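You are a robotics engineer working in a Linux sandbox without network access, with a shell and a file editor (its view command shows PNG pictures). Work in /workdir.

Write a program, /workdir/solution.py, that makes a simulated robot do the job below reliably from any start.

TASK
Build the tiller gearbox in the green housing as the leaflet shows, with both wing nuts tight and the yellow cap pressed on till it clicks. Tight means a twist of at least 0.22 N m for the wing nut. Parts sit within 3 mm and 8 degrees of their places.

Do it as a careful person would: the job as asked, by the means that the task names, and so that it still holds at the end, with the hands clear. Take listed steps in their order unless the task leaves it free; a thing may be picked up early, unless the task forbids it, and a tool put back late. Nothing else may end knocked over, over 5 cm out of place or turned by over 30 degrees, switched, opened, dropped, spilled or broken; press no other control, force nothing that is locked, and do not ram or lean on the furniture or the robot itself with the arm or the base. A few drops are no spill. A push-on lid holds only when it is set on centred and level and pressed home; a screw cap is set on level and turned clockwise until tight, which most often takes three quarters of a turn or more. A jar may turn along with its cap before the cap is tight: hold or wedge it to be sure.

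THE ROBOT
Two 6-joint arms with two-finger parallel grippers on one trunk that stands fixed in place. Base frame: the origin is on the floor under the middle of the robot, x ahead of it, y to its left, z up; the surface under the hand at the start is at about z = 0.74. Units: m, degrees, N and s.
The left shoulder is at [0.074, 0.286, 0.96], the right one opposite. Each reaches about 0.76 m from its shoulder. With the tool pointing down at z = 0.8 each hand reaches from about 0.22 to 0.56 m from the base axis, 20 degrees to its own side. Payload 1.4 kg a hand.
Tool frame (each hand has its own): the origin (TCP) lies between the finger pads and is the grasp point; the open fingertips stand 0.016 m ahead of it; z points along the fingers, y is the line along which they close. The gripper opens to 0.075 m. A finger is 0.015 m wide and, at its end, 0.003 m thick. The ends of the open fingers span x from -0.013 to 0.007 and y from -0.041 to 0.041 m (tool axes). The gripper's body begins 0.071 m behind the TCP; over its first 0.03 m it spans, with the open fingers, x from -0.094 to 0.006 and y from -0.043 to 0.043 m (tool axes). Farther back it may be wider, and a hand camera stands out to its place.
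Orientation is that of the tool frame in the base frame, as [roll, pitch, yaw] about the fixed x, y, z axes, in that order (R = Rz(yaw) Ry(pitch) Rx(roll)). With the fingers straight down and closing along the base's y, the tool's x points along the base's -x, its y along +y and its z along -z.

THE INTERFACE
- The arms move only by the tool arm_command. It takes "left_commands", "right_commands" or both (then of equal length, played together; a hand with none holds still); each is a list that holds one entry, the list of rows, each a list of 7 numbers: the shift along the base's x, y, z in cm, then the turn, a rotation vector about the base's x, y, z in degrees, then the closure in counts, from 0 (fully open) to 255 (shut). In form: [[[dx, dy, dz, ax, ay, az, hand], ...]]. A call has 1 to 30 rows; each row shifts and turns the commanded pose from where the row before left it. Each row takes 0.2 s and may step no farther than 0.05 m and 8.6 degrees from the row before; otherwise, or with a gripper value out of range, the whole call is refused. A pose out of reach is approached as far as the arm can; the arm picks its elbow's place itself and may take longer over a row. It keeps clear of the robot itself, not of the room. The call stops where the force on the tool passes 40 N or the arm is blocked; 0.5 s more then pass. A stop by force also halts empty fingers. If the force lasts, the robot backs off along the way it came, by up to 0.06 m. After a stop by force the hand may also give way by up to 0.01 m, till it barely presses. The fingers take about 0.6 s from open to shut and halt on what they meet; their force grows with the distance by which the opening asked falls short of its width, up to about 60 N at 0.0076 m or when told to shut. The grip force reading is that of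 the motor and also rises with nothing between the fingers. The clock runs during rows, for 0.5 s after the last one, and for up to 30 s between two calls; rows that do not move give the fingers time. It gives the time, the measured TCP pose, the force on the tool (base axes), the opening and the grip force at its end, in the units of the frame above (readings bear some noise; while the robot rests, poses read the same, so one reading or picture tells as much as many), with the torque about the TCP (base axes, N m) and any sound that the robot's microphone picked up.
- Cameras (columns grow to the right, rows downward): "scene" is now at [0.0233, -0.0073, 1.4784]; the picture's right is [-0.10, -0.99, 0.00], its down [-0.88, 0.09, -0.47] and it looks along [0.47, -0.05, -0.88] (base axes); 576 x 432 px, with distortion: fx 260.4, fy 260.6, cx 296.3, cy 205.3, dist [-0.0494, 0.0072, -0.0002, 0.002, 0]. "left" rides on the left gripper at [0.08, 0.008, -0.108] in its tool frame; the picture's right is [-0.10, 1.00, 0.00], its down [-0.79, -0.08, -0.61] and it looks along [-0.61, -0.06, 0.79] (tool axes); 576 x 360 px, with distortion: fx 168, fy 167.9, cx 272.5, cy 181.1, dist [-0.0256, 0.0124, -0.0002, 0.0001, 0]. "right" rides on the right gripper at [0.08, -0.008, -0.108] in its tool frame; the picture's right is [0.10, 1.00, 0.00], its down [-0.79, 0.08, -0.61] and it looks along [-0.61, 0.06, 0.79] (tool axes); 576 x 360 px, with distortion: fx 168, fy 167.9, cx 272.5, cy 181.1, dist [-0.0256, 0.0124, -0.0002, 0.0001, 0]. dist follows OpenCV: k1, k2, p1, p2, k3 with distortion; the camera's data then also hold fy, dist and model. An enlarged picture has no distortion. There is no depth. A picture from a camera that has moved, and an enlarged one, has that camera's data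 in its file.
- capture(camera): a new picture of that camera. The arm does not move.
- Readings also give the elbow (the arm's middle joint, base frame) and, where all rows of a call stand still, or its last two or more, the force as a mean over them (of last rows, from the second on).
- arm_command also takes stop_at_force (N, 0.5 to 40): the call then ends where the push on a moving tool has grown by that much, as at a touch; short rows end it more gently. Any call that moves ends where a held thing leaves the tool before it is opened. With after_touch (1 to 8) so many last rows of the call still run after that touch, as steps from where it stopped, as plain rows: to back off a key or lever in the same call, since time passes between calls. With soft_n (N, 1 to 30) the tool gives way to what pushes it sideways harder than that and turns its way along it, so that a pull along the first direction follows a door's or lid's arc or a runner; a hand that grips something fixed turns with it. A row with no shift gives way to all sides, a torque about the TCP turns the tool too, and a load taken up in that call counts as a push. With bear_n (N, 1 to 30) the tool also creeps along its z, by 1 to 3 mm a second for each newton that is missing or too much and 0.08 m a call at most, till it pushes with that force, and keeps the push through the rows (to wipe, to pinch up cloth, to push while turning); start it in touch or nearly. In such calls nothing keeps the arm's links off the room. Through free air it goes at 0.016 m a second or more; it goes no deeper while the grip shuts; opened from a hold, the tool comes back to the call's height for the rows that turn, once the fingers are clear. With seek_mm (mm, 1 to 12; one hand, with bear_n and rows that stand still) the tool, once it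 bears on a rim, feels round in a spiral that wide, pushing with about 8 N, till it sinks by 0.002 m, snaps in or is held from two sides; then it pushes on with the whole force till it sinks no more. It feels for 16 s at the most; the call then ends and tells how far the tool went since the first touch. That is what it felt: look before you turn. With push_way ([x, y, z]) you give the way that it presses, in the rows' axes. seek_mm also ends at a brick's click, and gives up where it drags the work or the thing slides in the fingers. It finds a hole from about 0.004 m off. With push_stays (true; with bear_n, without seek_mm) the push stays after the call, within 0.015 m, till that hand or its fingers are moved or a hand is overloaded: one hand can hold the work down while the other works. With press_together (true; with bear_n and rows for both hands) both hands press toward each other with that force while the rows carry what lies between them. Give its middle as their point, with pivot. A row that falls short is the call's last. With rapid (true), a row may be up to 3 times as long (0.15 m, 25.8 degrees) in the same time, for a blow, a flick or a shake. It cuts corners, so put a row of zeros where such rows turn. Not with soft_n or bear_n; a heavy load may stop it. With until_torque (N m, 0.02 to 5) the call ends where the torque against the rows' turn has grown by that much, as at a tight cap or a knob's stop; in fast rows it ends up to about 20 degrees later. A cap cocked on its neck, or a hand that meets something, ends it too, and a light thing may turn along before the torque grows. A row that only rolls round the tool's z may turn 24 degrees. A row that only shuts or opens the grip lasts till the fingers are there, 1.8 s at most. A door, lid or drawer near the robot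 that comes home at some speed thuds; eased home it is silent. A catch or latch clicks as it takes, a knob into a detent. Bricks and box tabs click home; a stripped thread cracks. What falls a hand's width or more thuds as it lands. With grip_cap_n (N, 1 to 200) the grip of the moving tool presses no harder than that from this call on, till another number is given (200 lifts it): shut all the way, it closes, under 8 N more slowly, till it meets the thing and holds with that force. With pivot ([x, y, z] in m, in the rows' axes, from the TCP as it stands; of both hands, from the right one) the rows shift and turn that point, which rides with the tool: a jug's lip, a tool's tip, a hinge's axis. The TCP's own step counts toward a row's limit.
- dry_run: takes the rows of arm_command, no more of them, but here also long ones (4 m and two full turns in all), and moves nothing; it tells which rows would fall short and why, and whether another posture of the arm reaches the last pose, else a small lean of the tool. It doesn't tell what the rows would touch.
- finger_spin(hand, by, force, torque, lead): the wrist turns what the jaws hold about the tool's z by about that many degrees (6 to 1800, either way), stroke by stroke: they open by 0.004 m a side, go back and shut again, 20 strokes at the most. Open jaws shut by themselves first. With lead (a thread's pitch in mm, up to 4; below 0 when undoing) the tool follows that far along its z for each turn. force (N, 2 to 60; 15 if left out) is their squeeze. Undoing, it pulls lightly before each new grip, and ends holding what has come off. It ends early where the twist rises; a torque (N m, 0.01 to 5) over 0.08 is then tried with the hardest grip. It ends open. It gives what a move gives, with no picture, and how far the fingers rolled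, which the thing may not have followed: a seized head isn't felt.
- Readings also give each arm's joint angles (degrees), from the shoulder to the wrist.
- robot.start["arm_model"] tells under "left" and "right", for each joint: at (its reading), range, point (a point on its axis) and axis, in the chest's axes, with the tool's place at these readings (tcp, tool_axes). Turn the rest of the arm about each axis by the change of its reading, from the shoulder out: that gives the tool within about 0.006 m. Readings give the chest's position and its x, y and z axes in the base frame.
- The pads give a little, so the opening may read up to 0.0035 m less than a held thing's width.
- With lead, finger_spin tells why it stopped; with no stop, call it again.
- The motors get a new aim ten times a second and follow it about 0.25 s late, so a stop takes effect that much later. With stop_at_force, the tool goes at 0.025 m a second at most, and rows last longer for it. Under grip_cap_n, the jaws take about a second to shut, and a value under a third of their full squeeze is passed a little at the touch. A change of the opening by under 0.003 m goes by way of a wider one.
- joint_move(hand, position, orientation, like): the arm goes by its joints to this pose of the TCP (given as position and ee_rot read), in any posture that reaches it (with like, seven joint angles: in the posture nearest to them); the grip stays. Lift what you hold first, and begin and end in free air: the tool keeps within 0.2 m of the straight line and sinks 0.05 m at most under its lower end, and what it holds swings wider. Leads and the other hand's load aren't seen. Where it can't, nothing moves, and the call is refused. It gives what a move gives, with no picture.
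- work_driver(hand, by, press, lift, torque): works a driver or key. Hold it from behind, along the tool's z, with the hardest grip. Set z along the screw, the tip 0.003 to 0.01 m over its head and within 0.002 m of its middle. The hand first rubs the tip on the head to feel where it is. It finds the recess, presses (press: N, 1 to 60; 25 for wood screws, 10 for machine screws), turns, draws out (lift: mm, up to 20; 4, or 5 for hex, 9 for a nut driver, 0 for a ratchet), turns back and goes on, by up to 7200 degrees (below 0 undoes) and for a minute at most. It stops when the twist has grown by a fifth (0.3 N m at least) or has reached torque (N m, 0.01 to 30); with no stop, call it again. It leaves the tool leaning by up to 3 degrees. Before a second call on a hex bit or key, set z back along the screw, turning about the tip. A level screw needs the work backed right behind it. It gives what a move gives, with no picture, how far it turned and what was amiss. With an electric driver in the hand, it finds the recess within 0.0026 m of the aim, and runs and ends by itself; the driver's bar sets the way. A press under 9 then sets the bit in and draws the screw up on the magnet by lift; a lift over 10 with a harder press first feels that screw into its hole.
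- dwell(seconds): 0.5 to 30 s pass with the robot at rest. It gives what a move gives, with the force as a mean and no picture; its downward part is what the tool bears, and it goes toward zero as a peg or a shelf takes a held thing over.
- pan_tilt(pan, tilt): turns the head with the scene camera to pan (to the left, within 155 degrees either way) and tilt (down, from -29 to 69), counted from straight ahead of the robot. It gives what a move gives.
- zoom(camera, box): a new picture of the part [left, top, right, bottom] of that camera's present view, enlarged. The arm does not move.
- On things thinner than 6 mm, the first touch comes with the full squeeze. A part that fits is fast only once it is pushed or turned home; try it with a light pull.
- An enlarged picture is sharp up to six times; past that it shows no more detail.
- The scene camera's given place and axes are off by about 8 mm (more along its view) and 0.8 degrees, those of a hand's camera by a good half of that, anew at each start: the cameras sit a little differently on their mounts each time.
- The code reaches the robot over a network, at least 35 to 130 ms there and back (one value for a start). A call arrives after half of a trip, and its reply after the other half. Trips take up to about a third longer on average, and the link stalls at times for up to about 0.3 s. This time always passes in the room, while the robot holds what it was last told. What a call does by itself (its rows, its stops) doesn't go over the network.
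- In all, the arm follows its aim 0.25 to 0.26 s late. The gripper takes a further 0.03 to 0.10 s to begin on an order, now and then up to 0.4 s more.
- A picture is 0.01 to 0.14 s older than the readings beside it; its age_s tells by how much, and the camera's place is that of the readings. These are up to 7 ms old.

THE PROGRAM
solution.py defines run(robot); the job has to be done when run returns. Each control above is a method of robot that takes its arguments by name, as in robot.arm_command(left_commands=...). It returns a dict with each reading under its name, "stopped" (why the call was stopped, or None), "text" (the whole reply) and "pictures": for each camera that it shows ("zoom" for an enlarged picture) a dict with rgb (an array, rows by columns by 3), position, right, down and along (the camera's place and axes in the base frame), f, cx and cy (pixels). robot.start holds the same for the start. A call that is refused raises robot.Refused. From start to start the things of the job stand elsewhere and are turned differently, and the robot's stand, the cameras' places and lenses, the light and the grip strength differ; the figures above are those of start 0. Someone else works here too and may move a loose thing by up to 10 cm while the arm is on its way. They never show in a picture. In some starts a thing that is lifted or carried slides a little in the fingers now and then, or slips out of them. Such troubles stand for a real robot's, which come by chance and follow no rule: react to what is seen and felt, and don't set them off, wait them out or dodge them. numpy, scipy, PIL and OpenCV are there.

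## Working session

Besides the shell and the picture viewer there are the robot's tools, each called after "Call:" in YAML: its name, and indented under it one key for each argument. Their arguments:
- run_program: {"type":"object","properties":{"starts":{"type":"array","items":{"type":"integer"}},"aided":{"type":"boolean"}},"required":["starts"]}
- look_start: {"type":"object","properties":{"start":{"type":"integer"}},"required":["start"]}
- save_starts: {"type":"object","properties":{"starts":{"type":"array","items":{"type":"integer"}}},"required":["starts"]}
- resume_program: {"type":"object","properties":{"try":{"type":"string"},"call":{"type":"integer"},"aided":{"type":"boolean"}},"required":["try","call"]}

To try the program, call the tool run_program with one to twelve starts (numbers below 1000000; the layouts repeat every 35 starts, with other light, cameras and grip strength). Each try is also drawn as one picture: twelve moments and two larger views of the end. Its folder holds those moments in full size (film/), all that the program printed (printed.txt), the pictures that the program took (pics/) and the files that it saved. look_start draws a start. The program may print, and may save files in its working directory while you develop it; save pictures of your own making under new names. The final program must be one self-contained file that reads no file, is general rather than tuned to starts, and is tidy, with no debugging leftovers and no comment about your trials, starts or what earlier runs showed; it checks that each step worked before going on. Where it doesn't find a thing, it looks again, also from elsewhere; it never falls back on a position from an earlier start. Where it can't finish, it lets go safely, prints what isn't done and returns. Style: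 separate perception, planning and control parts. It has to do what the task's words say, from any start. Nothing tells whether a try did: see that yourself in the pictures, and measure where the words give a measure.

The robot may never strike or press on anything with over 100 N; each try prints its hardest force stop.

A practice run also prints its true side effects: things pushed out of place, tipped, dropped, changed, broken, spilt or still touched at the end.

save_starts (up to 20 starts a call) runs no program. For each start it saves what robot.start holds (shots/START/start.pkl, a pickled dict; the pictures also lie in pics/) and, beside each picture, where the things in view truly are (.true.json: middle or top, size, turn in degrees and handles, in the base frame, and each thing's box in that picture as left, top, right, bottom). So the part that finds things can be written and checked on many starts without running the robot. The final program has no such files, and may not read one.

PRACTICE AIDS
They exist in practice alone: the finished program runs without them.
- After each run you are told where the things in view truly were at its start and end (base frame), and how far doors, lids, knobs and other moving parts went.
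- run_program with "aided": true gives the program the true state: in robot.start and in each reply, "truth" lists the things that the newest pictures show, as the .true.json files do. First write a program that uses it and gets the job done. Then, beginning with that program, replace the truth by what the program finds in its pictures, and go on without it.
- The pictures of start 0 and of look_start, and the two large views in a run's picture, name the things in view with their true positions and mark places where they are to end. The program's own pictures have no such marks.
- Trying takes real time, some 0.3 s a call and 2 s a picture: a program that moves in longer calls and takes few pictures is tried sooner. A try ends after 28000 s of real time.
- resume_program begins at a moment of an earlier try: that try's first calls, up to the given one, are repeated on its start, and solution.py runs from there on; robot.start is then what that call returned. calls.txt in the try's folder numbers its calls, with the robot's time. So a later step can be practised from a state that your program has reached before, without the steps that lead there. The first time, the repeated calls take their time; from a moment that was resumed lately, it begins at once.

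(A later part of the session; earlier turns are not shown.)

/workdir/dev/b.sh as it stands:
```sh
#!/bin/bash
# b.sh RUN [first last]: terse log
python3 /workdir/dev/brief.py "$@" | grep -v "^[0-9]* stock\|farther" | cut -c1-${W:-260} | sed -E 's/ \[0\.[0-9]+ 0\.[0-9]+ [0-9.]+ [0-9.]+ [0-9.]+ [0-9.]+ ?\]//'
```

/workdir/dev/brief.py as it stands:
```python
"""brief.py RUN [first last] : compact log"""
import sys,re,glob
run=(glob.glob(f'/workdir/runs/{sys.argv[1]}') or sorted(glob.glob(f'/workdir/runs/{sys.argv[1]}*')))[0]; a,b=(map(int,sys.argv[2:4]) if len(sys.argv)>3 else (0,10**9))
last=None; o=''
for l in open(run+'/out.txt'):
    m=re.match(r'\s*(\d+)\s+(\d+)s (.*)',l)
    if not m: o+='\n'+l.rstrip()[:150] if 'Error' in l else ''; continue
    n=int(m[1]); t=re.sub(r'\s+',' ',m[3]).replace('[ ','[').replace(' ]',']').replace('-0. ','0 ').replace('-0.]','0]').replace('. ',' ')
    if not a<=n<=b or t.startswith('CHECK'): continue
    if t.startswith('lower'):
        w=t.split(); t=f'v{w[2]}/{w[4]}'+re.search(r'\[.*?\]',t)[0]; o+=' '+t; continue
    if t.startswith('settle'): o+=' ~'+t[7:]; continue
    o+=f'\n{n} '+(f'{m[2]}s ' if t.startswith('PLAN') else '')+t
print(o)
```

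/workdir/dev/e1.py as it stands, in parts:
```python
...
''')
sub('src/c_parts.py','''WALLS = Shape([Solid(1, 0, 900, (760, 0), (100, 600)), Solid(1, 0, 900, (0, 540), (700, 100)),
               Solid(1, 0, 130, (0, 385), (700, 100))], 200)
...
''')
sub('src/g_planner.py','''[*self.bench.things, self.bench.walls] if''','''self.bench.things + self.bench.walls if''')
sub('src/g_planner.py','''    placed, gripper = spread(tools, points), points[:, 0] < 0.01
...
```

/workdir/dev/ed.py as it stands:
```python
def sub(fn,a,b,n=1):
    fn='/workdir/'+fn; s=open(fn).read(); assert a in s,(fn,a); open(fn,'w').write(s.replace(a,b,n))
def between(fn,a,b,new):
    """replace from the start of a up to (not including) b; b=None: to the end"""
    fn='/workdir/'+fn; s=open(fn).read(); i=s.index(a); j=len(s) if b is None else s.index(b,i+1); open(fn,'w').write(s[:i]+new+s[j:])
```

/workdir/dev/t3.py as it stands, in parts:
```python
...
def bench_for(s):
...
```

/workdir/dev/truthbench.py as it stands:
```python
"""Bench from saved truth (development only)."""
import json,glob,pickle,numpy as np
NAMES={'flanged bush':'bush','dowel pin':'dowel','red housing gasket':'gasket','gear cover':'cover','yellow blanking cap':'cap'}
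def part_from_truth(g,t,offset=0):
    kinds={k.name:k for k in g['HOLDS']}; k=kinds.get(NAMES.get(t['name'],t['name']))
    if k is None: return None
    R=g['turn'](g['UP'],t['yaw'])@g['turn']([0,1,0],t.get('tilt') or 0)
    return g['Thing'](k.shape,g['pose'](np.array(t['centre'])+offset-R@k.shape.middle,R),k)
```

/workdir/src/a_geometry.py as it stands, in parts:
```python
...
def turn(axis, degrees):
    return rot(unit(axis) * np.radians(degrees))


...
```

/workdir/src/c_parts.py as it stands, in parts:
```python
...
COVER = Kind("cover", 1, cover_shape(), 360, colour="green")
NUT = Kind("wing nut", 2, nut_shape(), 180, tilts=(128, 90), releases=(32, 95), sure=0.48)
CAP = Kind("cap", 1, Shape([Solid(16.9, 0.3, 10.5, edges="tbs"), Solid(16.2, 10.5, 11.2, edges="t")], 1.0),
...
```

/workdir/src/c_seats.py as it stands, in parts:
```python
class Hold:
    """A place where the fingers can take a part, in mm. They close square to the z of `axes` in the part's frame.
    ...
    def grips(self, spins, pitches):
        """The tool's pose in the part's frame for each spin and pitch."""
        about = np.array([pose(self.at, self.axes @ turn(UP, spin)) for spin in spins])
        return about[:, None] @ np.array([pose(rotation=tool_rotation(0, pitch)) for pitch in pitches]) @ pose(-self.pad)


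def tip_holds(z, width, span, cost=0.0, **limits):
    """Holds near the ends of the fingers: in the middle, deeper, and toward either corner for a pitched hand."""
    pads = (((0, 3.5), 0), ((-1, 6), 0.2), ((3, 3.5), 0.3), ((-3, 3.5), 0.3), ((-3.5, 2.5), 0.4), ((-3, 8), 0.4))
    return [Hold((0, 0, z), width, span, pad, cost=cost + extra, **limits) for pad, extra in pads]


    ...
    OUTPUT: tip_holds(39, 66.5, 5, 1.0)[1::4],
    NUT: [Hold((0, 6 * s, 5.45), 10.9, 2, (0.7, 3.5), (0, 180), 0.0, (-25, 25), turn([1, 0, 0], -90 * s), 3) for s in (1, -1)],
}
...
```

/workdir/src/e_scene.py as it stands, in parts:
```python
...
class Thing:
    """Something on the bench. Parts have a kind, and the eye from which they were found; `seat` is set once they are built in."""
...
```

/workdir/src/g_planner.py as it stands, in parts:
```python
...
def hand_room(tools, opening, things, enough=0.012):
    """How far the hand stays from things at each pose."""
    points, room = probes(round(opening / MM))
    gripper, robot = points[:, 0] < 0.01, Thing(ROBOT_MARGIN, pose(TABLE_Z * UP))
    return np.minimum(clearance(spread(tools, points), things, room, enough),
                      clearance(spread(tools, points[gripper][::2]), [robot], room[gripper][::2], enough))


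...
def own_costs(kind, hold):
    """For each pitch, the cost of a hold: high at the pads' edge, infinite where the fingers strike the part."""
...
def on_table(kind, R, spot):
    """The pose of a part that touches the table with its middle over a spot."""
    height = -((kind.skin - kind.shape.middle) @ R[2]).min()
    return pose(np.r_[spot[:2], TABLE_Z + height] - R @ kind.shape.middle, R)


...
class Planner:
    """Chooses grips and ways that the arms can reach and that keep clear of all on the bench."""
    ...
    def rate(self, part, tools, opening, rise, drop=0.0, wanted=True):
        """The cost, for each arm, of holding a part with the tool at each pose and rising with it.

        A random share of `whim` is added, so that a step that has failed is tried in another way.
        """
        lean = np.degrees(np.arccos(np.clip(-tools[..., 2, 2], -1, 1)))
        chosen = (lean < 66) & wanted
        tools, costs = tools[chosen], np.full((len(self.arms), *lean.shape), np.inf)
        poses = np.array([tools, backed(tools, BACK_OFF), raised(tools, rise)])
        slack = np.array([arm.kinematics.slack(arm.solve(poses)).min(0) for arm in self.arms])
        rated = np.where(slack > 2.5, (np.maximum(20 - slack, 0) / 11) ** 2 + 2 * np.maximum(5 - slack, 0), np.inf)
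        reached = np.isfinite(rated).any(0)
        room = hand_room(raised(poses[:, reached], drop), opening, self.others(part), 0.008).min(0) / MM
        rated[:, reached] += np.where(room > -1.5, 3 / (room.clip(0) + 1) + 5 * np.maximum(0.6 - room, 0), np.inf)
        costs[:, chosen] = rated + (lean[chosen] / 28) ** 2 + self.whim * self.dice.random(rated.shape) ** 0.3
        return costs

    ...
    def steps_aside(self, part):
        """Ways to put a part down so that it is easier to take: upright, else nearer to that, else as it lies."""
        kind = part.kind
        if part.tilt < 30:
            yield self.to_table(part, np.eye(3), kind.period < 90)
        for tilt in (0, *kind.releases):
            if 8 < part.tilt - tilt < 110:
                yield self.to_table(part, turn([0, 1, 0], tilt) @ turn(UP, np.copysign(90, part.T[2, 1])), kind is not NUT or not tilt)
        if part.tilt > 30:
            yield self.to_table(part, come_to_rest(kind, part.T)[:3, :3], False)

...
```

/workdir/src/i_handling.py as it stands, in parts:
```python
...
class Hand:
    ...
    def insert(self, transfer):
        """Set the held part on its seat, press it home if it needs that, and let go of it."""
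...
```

Call:
run_program:
  starts: [3]

```text
start 3: the program ran to its end; ended at 400 s after 186 calls; force stops 0; side effects: none; picture: runs/038_start3/film.png
truly, at the start (base frame, m): flanged bush middle [0.577, -0.163, 0.751], turned 148.0 degrees; flanged bush middle [0.42, -0.213, 0.76], turned -21.0 degrees; flanged bush middle [0.238, 0.105, 0.751], turned -171.0 degrees; input pinion middle [0.273, -0.276, 0.789], turned 74.0 degrees; double gear middle [0.562, 0.056, 0.772], turned -11.0 degrees; output gear middle [0.325, -0.099, 0.784], turned 46.0 degrees; dowel pin middle [0.227, 0.029, 0.752], turned 83.0 degrees; dowel pin middle [0.208, -0.032, 0.752], turned 30.0 degrees; red housing gasket middle [0.3, 0.33, 0.758], turned -90.0 degrees; gear cover middle [0.493, 0.335, 0.761], turned -106.0 degrees; wing nut middle [0.285, 0.033, 0.749], turned -97.0 degrees; wing nut middle [0.287, 0.127, 0.749], turned 48.0 degrees; yellow blanking cap middle [0.646, -0.269, 0.745], turned -89.0 degrees; gearbox leaflet middle [0.733, 0.053, 0.873], turned -86.0 degrees
truly, at the end (base frame, m): flanged bush middle [0.577, -0.163, 0.751], turned 148.0 degrees; flanged bush middle [0.42, -0.213, 0.76], turned -21.0 degrees; flanged bush middle [0.238, 0.105, 0.751], turned -171.0 degrees; input pinion middle [0.273, -0.276, 0.789], turned 74.0 degrees; double gear middle [0.562, 0.056, 0.772], turned -11.0 degrees; output gear middle [0.325, -0.099, 0.784], turned 46.0 degrees; dowel pin middle [0.227, 0.029, 0.752], turned 83.0 degrees; dowel pin middle [0.208, -0.032, 0.752], turned 30.0 degrees; red housing gasket middle [0.3, 0.33, 0.758], turned -90.0 degrees; gear cover middle [0.493, 0.335, 0.761], turned -106.0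 degrees; wing nut middle [0.285, 0.033, 0.749], turned -97.0 degrees; wing nut middle [0.383, 0.482, 0.747], turned 86.0 degrees; yellow blanking cap middle [0.646, -0.269, 0.745], turned -89.0 degrees
At the left wing nut: test drop.
At the left wing nut: the wing nut is not where it was seen.
At the left wing nut: the wing nut is not where it was seen.
At the left wing nut: the wing nut is not where it was seen.
At the left wing nut: no hand can take a wing nut to its place.
At the left wing nut: no hand can take a wing nut to its place.
()
         ~~^^
  File "solution.py", line 18, in <lambda>
    h.guarded(lambda: g['run'](robot))
                      ~~~~~~~~^^^^^^^
  File "/workdir/src/j_job.py", line 102, in run
    while left and job.fill(left[0]):
                   ~~~~~~~~^^^^^^^^^
  File "/workdir/src/j_job.py", line 90, in fill
    LOG("TROUBLE", seat.name, trouble)
    ~~~^^^^^^^^^^^^^^^^^^^^^^^^^^^^^^^
  File "solution.py", line 14, in LOG
    if n[0]>=OPT.get('troubles',3): raise Abort('too many troubles')
                                    ^^^^^^^^^^^^^^^^^^^^^^^^^^^^^^^^
<run_path>.Abort: too many troubles
```

```bash
cd /workdir; dev/b.sh 038_start3 | grep -v "swing to" | cut -c1-220 | tail -50; cat dev/drop.py
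```

```text
13 housing [0.423 0.028 0.74] -90.1 leaflet 0.78 [-0.025 0.306 0.13] 3
30 63s PLAN left wing nut left cost 1.1 wing nut [0.29 0.126 0.75] lean 1 
32 fix 0.79 1060 [-11.4 1.5 -1.3 -0.4 2 -0.3]
34 fix 0.80 914 [0.4 0 0.7 0.1 0 0.]
36 fix 0.78 830 [-0.3 3.9 -0.6 0.2 -0.2 0.1]
38 find wing nut 0.56 268 [1.2 -2 0.2 -0.4 0.1 0.3] ~[1 0.2 0.9]
40 gripped 14.5 of 16.0
42 held wing nut 0.47 196 [0.7 -0.1 0.4 1.1 -0.5 -4.5]
44 DROP tilted 2 [0.292 0.108 0.818]
46 TROUBLE left wing nut test drop
65 157s PLAN left wing nut left cost 13.5 wing nut [0.301 0.095 0.748] lean 15 [0.359 0.479 0.744]
67 find wing nut 0.54 262 [3.8 1.4 -3.5 -0.4 1.2 0]
69 find wing nut 0.54 262 [2 0.9 -2.3 2.1 -2.3 0.9] ~[0.4 1.4 -1.2] ~[-1 0.1 -0.9]
72 gripped 10.4 of 10.9
74 held wing nut 0.45 110 [-4.4 -0.7 1.8 3.3 6.8 -0.4]
79 PUT [0.359 0.479 0.744]
79 192s PLAN left wing nut left cost 1.1 wing nut [0.366 0.479 0.749] lean 0 
81 find wing nut 0.21 274 [10.4 -7.4 -8.6 0.1 0 -4.3]
81 TROUBLE left wing nut the wing nut is not where it was seen
99 257s PLAN left wing nut left cost 11.7 wing nut [0.378 0.466 0.748] lean 21 [0.359 0.479 0.744]
101 find wing nut 0.50 201 [1.6 8 -3.4 0 -1.7 -2.3]
103 find wing nut 0.50 259 [-2.1 -0.7 1.7 2 1.8 1.3] ~[-0.7 1.4 0.2] ~[0.4 1.2 0.3] ~[-0.4 -0.3 -0.6]
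107 gripped 10.4 of 10.9
109 held wing nut 0.58 138 [-0.5 0.3 -2.6 2.4 0 -0.8]
114 PUT [0.359 0.479 0.744]
114 287s PLAN left wing nut left cost 1.1 wing nut [0.368 0.48 0.749] lean 0 
116 find wing nut 0.21 271 [15.1 -17.2 -2.1 -0.4 0.2 -2.1]
116 TROUBLE left wing nut the wing nut is not where it was seen
134 348s PLAN left wing nut left cost 11.7 wing nut [0.384 0.476 0.748] lean 21 [0.359 0.479 0.744]
136 find wing nut 0.48 262 [0.5 4.5 -2.1 4.3 -0.9 -1.8] ~[-0.7 2 -1.1] ~[0.5 1.1 0.7]
139 gripped 10.7 of 10.9
141 held wing nut 0.62 122 [1.1 0.3 -4.5 0.7 4.5 0.3]
147 PUT [0.359 0.479 0.744]
147 380s PLAN left wing nut left cost 1.1 wing nut [0.368 0.481 0.749] lean 0 
149 find wing nut 0.20 272 [18.6 0 -3.1 -0.1 -0.7 -5.8]
149 TROUBLE left wing nut the wing nut is not where it was seen
167 TROUBLE left wing nut no hand can take a wing nut to its place
186 confirm wing nut [0.387 0.48 0.748] t130 0.47 0.55
186 confirm wing nut [0.387 0.48 0.748] t130 0.47 0.55
186 scanned [0.387 0.48 0.748] []
186 TROUBLE left wing nut no hand can take a wing nut to its place
186 Traceback (most recent call last):
# dev only: opens the fingers part-way through a carry, to practise recovery. DROPS = {seat index: [fractions]}
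_bring=Hand.bring
def bring(self,transfer):
    fr=DROPS.get(transfer.seat.name)
    if not fr: return _bring(self,transfer)
    f=fr.pop(0); arm=self.arm; seat=transfer.seat; goal=transfer.goal
    if not seat.spins: goal=goal@spun(spin_between(goal,goal@transfer.grip@self.held))
    if f<0:
        arm.move([raised(arm.T,0.04)])
        Ts=[pose(arm.T[:3,3],turn(UP,a)@arm.T[:3,:3])@pose(rotation=turn([1,0,0],sg*-f)) for sg in (1,-1) for a in (0,30,-30,60,-60)]
        sg=arm.kinematics.slack(arm.solve(np.array(Ts))).clip(-99,15).argmax(); T=Ts[sg]
        arm.move([T],0.5); LOG('DROP tilted',sg,(arm.T@self.held)[:3,3]); arm.send([self.hold.width+0.03]); arm.send([arm.aim]*2)
        raise Trouble('test drop')
    path=self.planner.route(arm,raised(goal,seat.travel+0.011)@inv(self.held),arm.opening,self.part,self.held)
    rows=arm.rows_through(path); n=max(1,int(f*len(rows)))
    arm.send(rows[:n]); LOG('DROP',seat.name,(arm.T@self.held)[:3,3])
    arm.send([self.hold.width+0.02]); arm.send([arm.aim]*2)
    raise Trouble('test drop')
Hand.bring=bring
_put=Hand.put_down
def put_down(self,goal):
    _put(self,goal); LOG('PUT',goal[:3,3])
Hand.put_down=put_down
if globals().get('NO_SCREW'):
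    def start_thread(self):
        self.hand.bring(self.transfer); LOG('AT STUD'); raise SystemError('done')
    NutTurner.start_thread=start_thread
```

```bash
cd /workdir; rm -f view/*; ls runs/038_start3/dbg | tr '\n' ' '; cat tools/mont.py | head -20; grep -n "PUT" -B8 runs/038_start3/out.txt | cut -c1-200 | head -60
```

```text
0009.jpg 0010.jpg 0011.jpg 0012.jpg 0013.jpg 0032.jpg 0034.jpg 0036.jpg 0038.jpg 0042.jpg 0067.jpg 0069.jpg 0074.jpg 0081.jpg 0101.jpg 0103.jpg 0109.jpg 0116.jpg 0136.jpg 0141.jpg 0149.jpg 0186.jpg import sys
from PIL import Image, ImageDraw
def mont(files,out,cols=3,scale=1.0,labels=None):
    ims=[Image.open(f).convert('RGB') if isinstance(f,str) else f for f in files]
    ims=[i.resize((int(i.width*scale),int(i.height*scale)),Image.LANCZOS) for i in ims]
    w=max(i.width for i in ims);h=max(i.height for i in ims)
    rows=(len(ims)+cols-1)//cols
    M=Image.new('RGB',(w*cols,h*rows))
    d=ImageDraw.Draw(M)
    for k,i in enumerate(ims):
        M.paste(i,((k%cols)*w,(k//cols)*h))
        lab=labels[k] if labels else (files[k][-28:] if isinstance(files[k],str) else str(k))
        d.text(((k%cols)*w+3,(k//cols)*h+3),lab,fill=(255,255,0))
    M.save(out)
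if __name__=='__main__':
    mont(sys.argv[4:],sys.argv[1],int(sys.argv[2]),float(sys.argv[3]))
18-  70  172s settle [ 0.4  1.4 -1.2]
19-  71  173s settle [-1.   0.1 -0.9]
20-  72  174s gripped 10.4 of 10.9
21-  74  177s held wing nut 0.45 110 [-4.4 -0.7  1.8  3.3  6.8 -0.4]
22-  74  177s    farther 3.6 doubted 0.10
23-  76  187s settle [ 0.4  0.6 -1.7]
24-  77  188s lower left 4.9 level 2.7 [-0.6 -2.2] [ 0.5  0.2 -0.2]
25-  78  190s lower left -0.0 level -4.3 [-1.6 -1. ] [ 0.3 -0.4  0.9]
26:  79  191s PUT [0.359 0.479 0.744]
--
35- 105  272s settle [0.4 1.2 0.3]
36- 106  273s settle [-0.4 -0.3 -0.6]
37- 107  274s gripped 10.4 of 10.9
38- 109  277s held wing nut 0.58 138 [-0.5  0.3 -2.6  2.4 -0.  -0.8]
39- 109  277s    farther -2.2 doubted 0.15
40- 111  282s settle [ 0.6 -1.8 -0.7]
41- 112  284s lower left 3.0 level 1.7 [-0.8 -1.3] [ 0.4 -0.3 -0.5]
42- 113  285s lower left 2.9 level -5.3 [-3.7 -2. ] [-0.5 -0.6  3. ]
43: 114  286s PUT [0.359 0.479 0.744]
--
51- 138  362s settle [0.5 1.1 0.7]
52- 139  363s gripped 10.7 of 10.9
53- 141  365s held wing nut 0.62 122 [ 1.1  0.3 -4.5  0.7  4.5  0.3]
54- 141  365s    farther -4.5 doubted 0.19
55- 143  373s settle [-0.1 -2.  -1.1]
56- 144  375s settle [ 0.1  0.5 -0.5]
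57- 145  377s lower left 4.2 level 1.5 [-0.5  0.1] [-0.8 -1.   1.6]
58- 146  379s lower left 3.9 level -5.5 [-4.1 -2.4] [ 0.  -0.5  2.7]
59: 147  380s PUT [0.359 0.479 0.744]
```

```bash
cd /workdir; cat src/h_arm.py
```

```text
# ======================================================================================
# Control: cameras and arms
# ======================================================================================

class Camera:
    """Takes enlarged pictures of places in the room."""

    def __init__(self, robot, name, picture):
        self.robot, self.name = robot, name
        self.f, self.centre = picture["f"], np.array([picture["cx"], picture["cy"]])
        self.size, self.wood = np.array(picture["rgb"].shape[1::-1], float), wood_tint(picture)

    def zoom(self, camera_pose, point, half_width):
        """A picture round a point, at least half_width wide to each side of it."""
        p = apply(inv(camera_pose), point)
        half = np.clip(self.f * half_width / max(p[2], 0.03), self.size[0] / 13, self.size[0] / 3) * self.size / self.size[0]
        slope = p[:2] / max(p[2], 0.03)
        middle = np.clip(slope * (1 - 0.03 * min(slope @ slope, 2)) * self.f + self.centre, half, self.size - half)
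        box = np.r_[middle - half, middle + half].tolist()
        return dict(self.robot.zoom(camera=self.name, box=box)["pictures"]["zoom"], wood=self.wood)


class Head:
    """The scene camera, held in one direction."""

    def __init__(self, robot):
        robot.pan_tilt(pan=0, tilt=62)
        picture = robot.capture(camera="scene")["pictures"]["scene"]
        self.camera, self.pose = Camera(robot, "scene", picture), stated_pose(picture)

    def look(self, point, half_width):
        return View(self.camera.zoom(self.pose, point, half_width), self.pose)

    def level(self, T):
        """Correct the camera's pose so that a thing seen at T stands level on the table; returns its pose then."""
        seen = inv(self.pose) @ T
        self.pose = turned_about(self.pose, self.pose[:3, 3], swing(T[:3, 2], UP))
        along = self.pose[:3, 2]
        self.pose = shifted(self.pose, along * (TABLE_Z - (self.pose @ seen)[2, 3]) / along[2])
        return self.pose @ seen


class Arm:
    """One arm. Poses given to it are true ones: it learns from pictures how far its joints are from their readings."""

    ROW_SHIFT, ROW_TURN = 0.04, 8.0
    # How large its errors may be: lasting offsets of the joints, the base frame's place, and the joints' play.
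    DOUBT = np.r_[np.radians([1, 1, 1.5, 2, 2, 2]), freedom((9, 9, 3), (0.25, 0.25, 0.8)),
                  np.radians([0.15, 0.15, 0.2, 0.35, 0.35, 0.5])]
    STICKING, FADING = np.radians([0.3, 0.6, -1.1, 0.5, 0.4, 0.4]), (1.4, -1.25, 1.1, -0.9, 0.6, -0.3, 0)

    def __init__(self, robot, side):
        start = robot.start
        self.robot, self.side = robot, side
        self.kinematics = Kinematics(start["arm_model"][side], start["chest position"])
        self.camera = Camera(robot, side, start["pictures"][side])
        self.errors, self.doubt = np.zeros(18), np.diag(self.DOUBT ** 2)
        self.closure, self.sag, self.heard = 0, np.zeros(6), ""
        self.note(start)
        self.aim, self.last_seen = self.read, self.joints
        self.stated_mount = inv(self.read) @ stated_pose(start["pictures"][side])
        self.mount = self.stated_mount
        outward = np.sign(self.kinematics.base[1])
        self.home = pose((0.218, outward * 0.423, 1.03), tool_rotation(outward * 38, 15))

    def note(self, reply):
        rotation = Rotation.from_euler("xyz", reply[self.side + "_ee_rot"], degrees=True).as_matrix()
        self.read = pose(reply[self.side + "_position"], rotation)
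        self.joints = np.radians(reply[self.side + "_joint angles"])[Kinematics.JOINTS]
        self.opening = reply[self.side + "_gripper_width"]
        self.force = np.array(reply[self.side + "_ft_force"])
        self.torque = np.array(reply[self.side + "_ft_torque"])
        self.heard += str(reply.get("heard") or "")
        if reply.get("heard") or reply.get("stopped"): LOG("HEARD", reply.get("heard"), str(reply.get("stopped"))[:90])

    @property
    def offsets(self):
        return self.errors[:6] + self.errors[12:]

    @property
    def frame(self):
        """Where the robot's base frame lies in the frame of the survey."""
        return stepped(np.eye(4), self.errors[6:12])

    def true_pose(self, q):
        return self.frame @ self.kinematics.forward(q + self.offsets)

    @property
    def T(self):
        """Where the tool truly is."""
        return self.true_pose(self.joints) @ inv(self.kinematics.forward(self.joints)) @ self.read

    def solve(self, T):
        """The joint readings at which the tool truly has each pose."""
        return self.kinematics.inverse(inv(self.frame) @ T) - self.offsets

    def aim_for(self, T, shake=0.0):
        """The commanded pose that brings the tool to a true pose; shake adds a share of the joints' sticking."""
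        q = self.solve(T) + self.sag + shake * self.STICKING
        if np.isnan(q).any():
            raise Trouble("a pose is out of reach")
        return self.kinematics.forward(self.kinematics.limited(q, 0.7))

    def miss(self, T, point):
        """How far a point of the tool is from where the pose T puts it."""
        return apply(T, point) - apply(self.T, point)

    # ---------------------------------------------------------------- pictures

    def look(self, point, half_width):
        picture = self.camera.zoom(self.T @ self.mount, point, half_width)
        self.read = stated_pose(picture) @ inv(self.stated_mount)
        view = View(picture, self.T @ self.mount)
        view.blockers = [(Gripper(self.opening), self.T)]
        return view

    def calibrate(self):
        """Find how the camera sits on the hand, from the open fingers."""
        self.note(self.robot.dwell(seconds=0.5))
        picture = self.camera.zoom(self.mount, np.zeros(3), 0.07)
        self.mount = self.stated_mount = inv(self.read) @ stated_pose(picture)
        view, fingers = View(picture, self.mount), Gripper(self.opening)
        fit = locate(view, fingers, [shifted(np.eye(4), self.mount[:3, 2] * d * MM) for d in (-6, 0, 6)], 0.012,
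                     freedom(5, 0.4), keep=4)
        if fit.score > 0.45:
            self.mount = inv(fit.T) @ self.stated_mount
        return fit.score > 0.45

    def reconcile(self, expected, seen, middle, doubt, blur=np.zeros(3)):
        """Share the gap between a thing's expected pose and the one that the arm makes it out to have.

        `doubt` is the gap's covariance, about the thing's middle, for a faultless arm and picture; `blur` is a shift
        by which the picture may deceive. Returns the thing's pose as it is to be taken now.
        """
        moved = np.degrees(np.abs(self.joints - self.last_seen).max())
        if moved > 0.05:
            kept = np.r_[np.ones(12), np.full(6, 0.7 * np.exp(-moved / 25))]
            self.errors, self.last_seen = self.errors * kept, self.joints
            self.doubt = self.doubt * np.outer(kept, kept) + np.diag((1.001 - kept ** 2) * self.DOUBT ** 2)
        before, point = self.T, apply(seen, middle)
        by_joints = self.kinematics.jacobian(self.joints + self.offsets, apply(inv(self.frame), point))
        by_frame = np.eye(6)
        by_frame[:3, 3:] = np.cross(np.eye(3), point).T
        J = np.c_[by_joints, by_frame, by_joints]
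        blur = np.pad(np.outer(blur, blur), (0, 3))
        trust = np.linalg.inv(J @ self.doubt @ J.T + doubt + blur)
        surprise = trust @ difference(expected @ pose(middle), seen @ pose(middle))
        self.errors = self.errors + self.doubt @ J.T @ surprise
        self.doubt = self.doubt - self.doubt @ J.T @ trust @ J @ self.doubt
        return shifted(self.T @ inv(before) @ seen, (blur @ surprise)[:3])

    # ---------------------------------------------------------------- motion

    def rows_to(self, target, last, pace):
        """Commanded poses, a row apart, on a straight line."""
        shift, angle = gap(target, last)
        n = max(1, int(np.ceil(max(shift / self.ROW_SHIFT, angle / self.ROW_TURN) / pace)))
        return [blend(last, target, (k + 1) / n) for k in range(n)]

    def send(self, steps, **options):
        """Play rows through commanded poses; a number among them is a row that sets the fingers to that opening."""
        rows, last = [], self.aim
        for step in steps:
            if np.ndim(step) == 0:
                self.closure, step = closure_for(step), last
            for aim in self.rows_to(step, last, 3 if options.get("rapid") else 1.05):
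                change, last = difference(aim, last), aim
                rows.append((aim, [*np.r_[change[:3] * 100, np.degrees(change[3:])].round(5).tolist(), self.closure]))
        for first in range(0, len(rows), 30):
            aims, batch = zip(*rows[first:first + 30])
            try:
                reply = self.robot.arm_command(**{self.side + "_commands": [list(batch)]}, **options)
            except self.robot.Refused as refusal:
                raise Trouble(f"a move was refused: {refusal}")
            self.note(reply)
            short = "out of reach" in reply["text"]
            self.aim = self.read if reply["stopped"] or short else aims[-1]
            if short:
                raise Trouble("the arm fell short of a pose")
            if reply["stopped"]:
                break
        return reply

    def rows_through(self, path, pace=1.0, start=None):
        """Commanded poses, a row apart, on lines through true poses that are as straight as the joints' ranges allow."""
        aims = [self.aim if start is None else start]
        for target in path:
            aims += self.rows_to(self.aim_for(target), aims[-1], pace)
        q = self.kinematics.inverse(np.array(aims[1:]))
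        bent = self.kinematics.forward(self.kinematics.limited(q, 0.7))
        return [aim if np.isnan(other).any() else other for aim, other in zip(aims[1:], bent)]

    def follow(self, steps, **options):
        """Play rows that nothing should stop."""
        reply = self.send(steps, **options)
        if reply["stopped"]:
            raise Trouble("the arm was stopped: " + str(reply["stopped"]))

    def move(self, path, pace=1.0):
        """Go through true poses in free air."""
        self.follow(self.rows_through(path, pace))

    def swing_home(self):
        """Go from the pose at the start, high over the table, to where the arm hides nothing."""
        ends = self.joints, self.solve(self.home)
        self.move(self.true_pose(np.linspace(*ends, 2 + int(np.degrees(np.abs(ends[1] - ends[0])).max() / 6))[1:]))

    def learn(self, T, share):
        """Take a share of what is missing to the pose T for the joints' sag."""
        self.sag += share * np.nan_to_num(self.solve(T) - self.solve(self.T)).clip(-0.04, 0.04)

    def place(self, path, pace=0.25):
        """Move, and end with a fading shake that frees the joints from their friction."""
        self.follow(self.rows_through(path, pace) + [self.aim_for(path[-1], shake) for shake in self.FADING])

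    def settle(self, path, points, within):
        """Move in free air, and correct the aim until some points of the tool are in place."""
        for share in (0.7, 0.5, 0.35, 0.3):
            self.place(path)
            path = path[-1:]
            self.learn(path[0], share)
            LOG("settle", (self.miss(path[0], points) / MM).round(1).ravel())
            if np.linalg.norm(self.miss(path[0], points) * [1, 1, 0.4], axis=-1).max() < within:
                break

    def lower(self, T, point, until=0.0, most_lag=4 * MM):
        """Go straight down to `until` above the pose T, or till something bears the tool; returns the height left."""
        left = level = -self.miss(T, point)[2]
        while left - level < most_lag and left > until:
            self.follow([self.aim_for(raised(T, level - 7 * MM * min(k / 4, 1)), shake)
                         for k, shake in enumerate((1.0, -1.0, 1.0, -0.8, 0.4, 0), 1)])
            level, left = level - 7 * MM, -self.miss(T, point)[2]
            LOG("lower", "left %.1f level %.1f" % (left / MM, level / MM), (self.miss(T, point)[:2] / MM).round(1), self.force)
        return left


def closure_for(opening):
    return int(np.clip(round(255 * (1 - opening / (FULL_OPENING * MM))), 0, 255))
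```

```bash
cd /workdir; rm -f view/*; cd runs/038_start3/dbg; python3 /workdir/tools/mont.py /workdir/view/a.png 3 0.9 0067.jpg 0074.jpg 0081.jpg 0109.jpg 0116.jpg 0141.jpg
```

```text
(no output)
```

View /workdir/view/a.png

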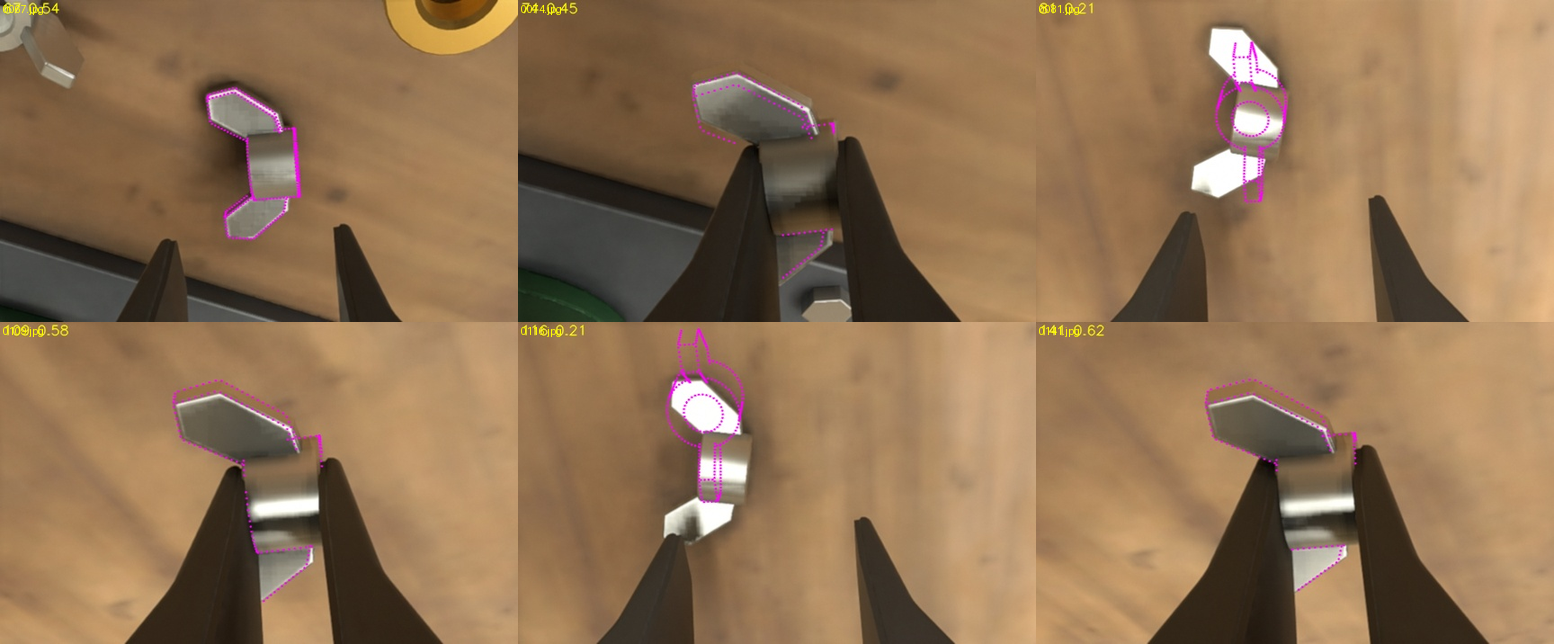

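```bash
cd /workdir; python3 - <<'E'
import sys; sys.path.insert(0,'dev')
from ed import *
sub('src/c_seats.py',"""    NUT: [Hold((0, 6 * s, 5.45), 10.9, 2, (0.7, 3.5), (0, 180), 0.0, (-25, 25), turn([1, 0, 0], -90 * s), 3) for s in (1, -1)],""",
"""    NUT: [*tip_holds(12.7, 37.2, 1, 4.5, spins=(90, 270)),
          *(Hold((0, 6 * s, 5.45), 10.9, 2, (0.7, 3.5), (0, 180), 0.0, (-25, 25), turn([1, 0, 0], -90 * s), 3) for s in (1, -1))],""")
sub('src/c_parts.py',"releases=(32, 95), sure","releases=(32, 128), sure")
sub('src/g_planner.py',"if 8 < part.tilt - tilt < 110:","if min(tilt, 70) + 8 < part.tilt < tilt + 110:")
sub('src/g_planner.py',"chosen = (lean < 66) & wanted","chosen = (lean < 66) & (np.abs(tools[..., 2, 1]) < 0.72) & wanted")
E
(timeout 400 python3 dev/t16.py 3 10 128 90 0.3 0.14 0 90 200 & timeout 400 python3 dev/t16.py 3 10 90 -70 0.28 -0.02 0 90; wait)
```

```text
3 left wing nut 90 (0.28, -0.02) 0 win:r93.0/10/39w11->[ 0.28 -0.05]t128(54s) win:r74.8/38/38w11->[0.23 0.08]t128(88s) win:r74.8/38/38w11->[0.23 0.08]t128(79s) win:r74.8/38/38w11->[0.23 0.08]t128(82s) win:r74.8/38/38w11->[0.23 0.08]t128(81s)
```

```bash
cd /workdir; cat > dev/t17.py <<'E'
from t3 import *
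b,arms=bench_for(3); pl=Planner(b,arms)
b.parts=[p for p in b.parts if p.kind is not NUT]
part=Thing(NUT.shape,on_table(NUT,turn([0,1,0],128)@turn(UP,90),np.array([0.28,-0.02])),NUT); b.parts.append(part)
table=lambda T,h:[(hand_room(t,h.opening,[]) ) for t in T]
for h in RIGHTING_HOLDS[NUT][:6]:
    own=own_costs(NUT,h); grips=h.grips(h.spins,PITCHES)
    print('pad',h.pad*1e3)
    for name,T in (('128',part.T),('32',on_table(NUT,turn([0,1,0],32)@turn(UP,90),np.array([0.28,-0.02])))):
      for s in (0,1):
        tools=T@grips[s]; lean=np.degrees(np.arccos(-tools[:,2,2])); room=hand_room(tools,h.opening,[])*1e3
        ok=(lean<66)&(room>-1.5)&np.isfinite(own)
        print('  ',name,s,[(int(p),round(float(r),1),round(float(o),1)) for p,r,o in zip(PITCHES[ok],room[ok],own[ok])][::3],PITCHES[ok][-1:])
E
python3 dev/t17.py
```

```text
pad [ 0.   0.  12.5]
   128 0 [(-130, 1.5, 5.8), (-115, 0.3, 6.2), (-100, -1.0, 6.8)] [-95.]
   128 1 [(95, -0.5, 7.0), (110, 0.3, 6.4), (125, 1.4, 5.9), (140, 0.4, 5.6), (155, -0.9, 5.3)] [160.]
   32 0 [(-35, 3.2, 5.5), (-20, 10.2, 5.3), (-5, 8.9, 5.2), (10, 8.0, 5.2)] [15.]
   32 1 [(-5, 3.7, 5.2), (10, 9.8, 5.2), (25, 10.8, 5.3), (40, 10.6, 5.6), (55, 9.2, 5.9), (70, 8.2, 6.4)] [75.]
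pad [-1.  0. 10.]
   128 0 [(-130, -1.0, 4.7)] [-125.]
   128 1 [(120, -1.3, 4.7)] [130.]
   32 0 [(-35, 4.4, 4.7), (-20, 7.5, 4.7), (-5, 6.2, 4.7), (10, 5.5, 4.7)] [15.]
   32 1 [(-5, 2.3, 4.7), (10, 7.9, 4.7), (25, 8.5, 4.7), (40, 7.9, 4.7), (55, 6.5, 4.7), (70, 5.6, 4.7)] [75.]
pad [ 3.   0.  12.5]
   128 0 [(-130, 1.4, 6.1), (-115, 1.0, 6.5), (-100, 0.4, 7.1), (-85, 0.2, 7.6)] [-85.]
   128 1 [(105, -1.2, 7.6), (120, 0.6, 7.6), (135, 1.3, 7.6), (150, 0.6, 7.6), (165, 0.3, 7.6)] [170.]
   32 0 [(-35, 0.2, 7.6), (-20, 10.8, 7.6), (-5, 10.2, 7.6), (10, 10.0, 7.1)] [15.]
   32 1 [(-5, 1.8, 7.6), (10, 8.7, 7.1), (25, 10.5, 6.5), (40, 11.0, 6.1), (55, 10.3, 6.2), (70, 10.0, 6.7)] [75.]
pad [-3.   0.  12.5]
   128 0 [(-135, 0.1, 6.7), (-120, 0.4, 7.1)] [-110.]
   128 1 [(95, 1.1, 7.3), (110, 1.2, 6.7), (125, 1.6, 6.2), (140, -0.2, 5.9)] [145.]
   32 0 [(-35, 6.2, 5.8), (-20, 9.5, 5.6), (-5, 7.5, 5.5), (10, 6.0, 5.6)] [15.]
   32 1 [(-5, 5.5, 5.5), (10, 10.9, 5.6), (25, 11.2, 6.0), (40, 10.1, 6.5), (55, 8.0, 7.0), (70, 6.3, 7.3)] [75.]
pad [-3.5  0.  13.5]
   128 0 [(-135, 0.5, 10.0), (-120, 1.3, 10.5), (-105, -1.1, 10.8)] [-105.]
   128 1 [(95, 2.2, 10.8), (110, 2.3, 9.8), (125, 2.6, 9.0), (140, 0.6, 8.4)] [150.]
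   32 0 [(-35, 6.7, 8.2), (-20, 10.4, 7.8), (-5, 8.2, 7.7), (10, 6.4, 8.1)] [15.]
   32 1 [(-5, 6.6, 7.7), (10, 12.0, 8.1), (25, 12.0, 8.8), (40, 11.1, 9.7), (55, 8.7, 10.4), (70, 6.8, 10.7)] [75.]
pad [-3.  0.  8.]
   128 0 [] []
   128 1 [] []
   32 0 [(-35, 6.5, 4.9), (-20, 5.1, 4.9), (-5, 3.5, 4.9), (10, 2.6, 4.9)] [15.]
   32 1 [(-5, 1.9, 4.9), (10, 6.8, 4.9), (25, 6.7, 4.9), (40, 5.7, 4.9), (55, 3.9, 4.9), (70, 2.8, 4.9)] [75.]
```

```bash
cd /workdir
cat dev/stub_dev.py; echo '{"troubles": 12, "minutes": 55}' > dev/opt.json
```

```text
import sys,time,json
sys.path.insert(0,'/workdir/dev')
import harness as h
g=h.g
OPT=json.load(open('/workdir/dev/opt.json'))
class Abort(Exception): pass
def run(robot):
    robot=h.begin(robot); t0=time.time(); n=[0]
    g['SEATS'][:]=[s for k,s in enumerate(g['SEATS']) if k not in OPT.get('skip',[])]
    def LOG(*a):
        h.LOG(*a)
        if a and a[0]=='TROUBLE':
            n[0]+=1
            if n[0]>=OPT.get('troubles',3): raise Abort('too many troubles')
        if time.time()-t0>OPT.get('minutes',35)*60: raise Abort('too long')
    g['LOG']=LOG
    exec(OPT.get('code',''),g)
    h.guarded(lambda: g['run'](robot))
```

Call:
run_program:
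  starts: [19]

```text
start 19: the program ran to its end; ended at 1319 s after 414 calls; force stops 0; side effects: none; picture: runs/039_start19/film.png
truly, at the start (base frame, m): flanged bush middle [0.259, 0.025, 0.751], turned 152.0 degrees; flanged bush middle [0.518, -0.044, 0.751], turned 152.0 degrees; flanged bush middle [0.532, -0.159, 0.751], turned 111.0 degrees; input pinion middle [0.514, 0.123, 0.78], turned -3.0 degrees; double gear middle [0.297, -0.206, 0.781], turned 116.0 degrees; output gear middle [0.419, -0.331, 0.793], turned 47.0 degrees; dowel pin middle [0.427, -0.138, 0.761], turned 55.0 degrees; dowel pin middle [0.208, -0.077, 0.752], turned -59.0 degrees; red housing gasket middle [0.25, 0.33, 0.758], turned -90.0 degrees; gear cover middle [0.443, 0.306, 0.761], turned -63.0 degrees; wing nut middle [0.173, 0.044, 0.749], turned -145.0 degrees; wing nut middle [0.53, 0.037, 0.749], turned 57.0 degrees; yellow blanking cap middle [0.31, -0.321, 0.754], turned -180.0 degrees; gearbox leaflet middle [0.679, -0.039, 0.873], turned -90.0 degrees
truly, at the end (base frame, m): flanged bush middle [0.37, 0.08, 0.765], turned -166.0 degrees; flanged bush middle [0.521, -0.053, 0.751], turned 74.0 degrees; flanged bush middle [0.537, -0.155, 0.751], turned 112.0 degrees; input pinion middle [0.514, 0.123, 0.78], turned -3.0 degrees; double gear middle [0.297, -0.206, 0.781], turned 116.0 degrees; output gear middle [0.419, -0.331, 0.793], turned 47.0 degrees; dowel pin middle [0.427, -0.138, 0.761], turned 55.0 degrees; dowel pin middle [0.208, -0.077, 0.752], turned -59.0 degrees; red housing gasket middle [0.25, 0.33, 0.758], turned -90.0 degrees; gear cover middle [0.443, 0.306, 0.761], turned -63.0 degrees; wing nut middle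 [0.173, 0.044, 0.749], turned -145.0 degrees; wing nut middle [0.53, 0.037, 0.749], turned 57.0 degrees; yellow blanking cap middle [0.31, -0.321, 0.754], turned -180.0 degrees
At the middle bush: the fingers missed the bush.
At the middle bush: the fingers missed the bush.
At the middle bush: the fingers missed the bush.
At the middle bush: the fingers missed the bush.
At the middle bush: the fingers missed the bush.
At the middle bush: the fingers missed the bush.
At the middle bush: the fingers missed the bush.
At the middle bush: the bush is not where it was seen.
Not done: middle bush, output bush, input pinion, double gear, output gear, far dowel, near dowel, gasket, cover, left wing nut, right wing nut, cap
```

```bash
cd /workdir; dev/b.sh 039_start19 | grep -v "swing to" | cut -c1-220 | head -120
```

```text
13 housing [0.367 0.026 0.74] -90.3 leaflet 0.72 [0.074 0.301 0.131] 3
32 fix 0.79 1107 [8.1 -5.7 1.7 -1.3 -1.7 4.4]
34 fix 0.83 884 [2.6 -0.4 1.7 -0.3 -0.1 0.1]
36 fix 0.81 829 [3.4 0.6 -0.5 0.2 -0.4 0.2]
38 scanned [0.437 0.095 0.75] ['wing nut']
41 fix 0.82 1064 [0.8 16.5 13.4 2.2 -2.1 -0.2]
43 fix 0.83 850 [3.3 -3.4 0.6 0.3 -0.2 -0.3]
45 fix 0.78 827 [8.4 1.6 -0.5 0.4 0.1 -0.1]
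47 scanned [0.436 -0.045 0.75] ['wing nut']
50 scanned [0.578 -0.253 0.75] ['wing nut']
53 scanned [0.582 0.163 0.75] ['wing nut']
56 scanned [0.185 0.05 0.75] []
56 212s PLAN input bush left cost 0.7 bush [0.255 0.022 0.751] lean 0 
58 find bush 0.70 308 [-0.6 0.3 3.2 -0.2 -0.6 0.] ~[0.6 0.1 0.7]
60 gripped 24.1 of 25.6
62 held bush 0.65 274 [-0.1 -0.2 -1.2 0.7 0.7 0]
64 held bush 0.68 273 [0.4 0.2 -0.9 -0.3 -0.4 0.]
65 fix 0.77 518 [0 1.1 0.3 0.1 -0.4 0.2] ~[0.1 1.2 -0.9] ~[-1 0 0.] ~[0.1 0.7 -1.]
69 held bush 0.67 274 [0.6 0 -0.7 0.2 0.4 0.]
70 fix 0.75 491 [-0.6 -1.2 0.8 0 -0.2 -0.2] v12.8/10.1[-1.1 0.5] v12.1/3.1[-1.7 2.]
72 sounded -0.5 -> -0.4
73 grope 3 [-1.9 1.2 -12.7] [1.2 -0.3 2.1]
74 grope 4.5 [-1.1 0.4 -12.3] [-0.4 -1.2 2.5]
75 grope 6 [2.7 -1.1 -4.8] [-0.1 1 -0.6] v0.9/-2.2[-0.1 1.2] v0.5/-9.2[-1 1.1]
79 fix 0.75 610 [0.5 1 0 0.1 -0.1 0.]
80 check 0.67 293 [0 0.2 0.8 -0.2 0.5 0.]
80 259s PLAN middle bush right cost 0.7 bush [0.528 -0.165 0.751] lean 1 
84 find bush 0.76 310 [1 4.6 -0.3 0.6 0.4 0] ~[0.5 -0.4 0.6]
86 gripped 0.0 of 25.6
87 TROUBLE middle bush the fingers missed the bush
108 confirm bush [0.528 -0.165 0.751] t1 0.50 0.70
108 scanned [0.528 -0.165 0.751] []
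108 353s PLAN middle bush right cost 2.5 bush [0.528 -0.165 0.751] lean 11 
111 find bush 0.69 298 [1.3 0.9 0.9 0.4 -0.1 0] ~[1.1 0.5 2.3] ~[-0.1 -0.7 -1.3]
114 gripped 0.0 of 25.6
115 TROUBLE middle bush the fingers missed the bush
136 confirm bush [0.528 -0.165 0.751] t1 0.41 0.71
136 scanned [0.528 -0.165 0.751] []
136 458s PLAN middle bush right cost 3.3 bush [0.528 -0.165 0.751] lean 6 
138 find bush 0.70 310 [-9.7 7.9 -1.8 0.2 0.3 0]
140 find bush 0.70 307 [0.1 1.3 2.2 0.5 0 0.] ~[0.6 -0.2 1.1]
142 gripped 0.0 of 25.6
143 TROUBLE middle bush the fingers missed the bush
163 confirm bush [0.547 -0.165 0.751] t71 0.39 0.40
163 scanned [0.547 -0.165 0.751] ['bush']
167 scanned [0.437 0.095 0.75] ['bush']
171 scanned [0.436 -0.045 0.75] ['bush']
173 confirm bush [0.547 -0.165 0.751] t71 0.47 0.31
173 confirm bush [0.53 -0.162 0.751] t1 0.36 0.72
173 confirm bush [0.53 -0.162 0.751] t1 0.35 0.72
173 scanned [0.578 -0.253 0.75] ['bush']
176 scanned [0.582 0.163 0.75] ['bush']
179 scanned [0.19 0.279 0.75] ['bush']
183 scanned [0.2 0.05 0.74] ['bush']
186 scanned [0.2 -0.15 0.74] ['bush']
188 scanned [0.2 -0.35 0.74] ['bush']
191 scanned [0.2 -0.55 0.74] ['bush']
195 scanned [0.37 0.25 0.74] ['bush']
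197 scanned [0.37 0.05 0.74] ['bush']
202 scanned [0.37 -0.15 0.74] ['bush']
205 scanned [0.37 -0.35 0.74] ['bush']
208 scanned [0.37 -0.55 0.74] ['bush']
212 scanned [0.54 0.25 0.74] ['bush']
214 scanned [0.54 0.05 0.74] ['bush']
218 scanned [0.54 -0.35 0.74] ['bush']
220 scanned [0.54 -0.55 0.74] ['bush']
223 scanned [0.68 0.25 0.74] ['bush']
225 scanned [0.68 0.05 0.74] ['bush']
228 scanned [0.68 -0.15 0.74] ['bush']
230 scanned [0.68 -0.35 0.74] ['bush']
232 scanned [0.68 -0.55 0.74] ['bush']
232 775s PLAN middle bush right cost 3.2 bush [0.53 -0.162 0.751] lean 11 
234 find bush 0.71 309 [-2.9 3.7 -0.8 0.2 0.4 0] ~[1 -0.7 1.] ~[2.4 -2.1 1.6] ~[-0.7 1 0.2]
238 gripped 0.0 of 25.6
239 TROUBLE middle bush the fingers missed the bush
259 confirm bush [0.547 -0.165 0.751] t71 0.39 0.21
259 scanned [0.547 -0.165 0.751] ['bush']
262 scanned [0.437 0.095 0.75] ['bush']
265 scanned [0.436 -0.045 0.75] ['bush']
269 confirm bush [0.547 -0.165 0.751] t71 0.36 0.31
269 confirm bush [0.543 -0.171 0.751] t179 0.53 0.33
269 confirm bush [0.542 -0.17 0.753] t27 0.38 0.43
269 scanned [0.578 -0.253 0.75] ['bush']
272 scanned [0.582 0.163 0.75] ['bush']
274 scanned [0.19 0.279 0.75] ['bush']
276 scanned [0.2 0.05 0.74] ['bush']
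279 scanned [0.2 -0.15 0.74] ['bush']
281 scanned [0.2 -0.35 0.74] ['bush']
284 scanned [0.2 -0.55 0.74] ['bush']
288 scanned [0.37 0.25 0.74] ['bush']
290 scanned [0.37 0.05 0.74] ['bush']
293 scanned [0.37 -0.15 0.74] ['bush']
296 scanned [0.37 -0.35 0.74] ['bush']
298 scanned [0.37 -0.55 0.74] ['bush']
302 scanned [0.54 0.25 0.74] ['bush']
304 scanned [0.54 0.05 0.74] ['bush']
308 scanned [0.54 -0.35 0.74] ['bush']
310 scanned [0.54 -0.55 0.74] ['bush']
313 scanned [0.68 0.25 0.74] ['bush']
315 scanned [0.68 0.05 0.74] ['bush']
318 scanned [0.68 -0.15 0.74] ['bush']
320 scanned [0.68 -0.35 0.74] ['bush']
322 scanned [0.68 -0.55 0.74] ['bush']
322 1057s PLAN middle bush right cost 4.8 bush [0.515 -0.05 0.751] lean 1 
324 find bush 0.70 309 [-3 7.8 0.2 0.1 -0.3 0.] ~[2.3 -0.2 0.8] ~[-1.1 -0.7 -1.6] ~[0.7 -1.4 -1.1] ~[1 0.3 1.2]
329 gripped 0.0 of 25.6
330 TROUBLE middle bush the fingers missed the bush
350 confirm bush [0.515 -0.05 0.751] t1 0.51 0.70
350 confirm bush [0.527 -0.05 0.752] t66 0.40 0.27
350 confirm bush [0.516 -0.05 0.753] t28 0.35 0.61
350 scanned [0.515 -0.05 0.751] []
350 1171s PLAN middle bush right cost 5.0 bush [0.515 -0.05 0.751] lean 19 
353 find bush 0.80 315 [5.9 -7.1 -2 0.5 -0.7 0.]
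355 find bush 0.73 316 [0.4 -0.7 -0.1 0.3 0.1 0.] ~[0.8 -0.2 0.1]
357 gripped 0.0 of 25.6
358 TROUBLE middle bush the fingers missed the bush
378 confirm bush [0.521 -0.046 0.751] t1 0.42 0.72
378 confirm bush [0.534 -0.047 0.752] t68 0.39 0.27
378 scanned [0.521 -0.046 0.751] []
```

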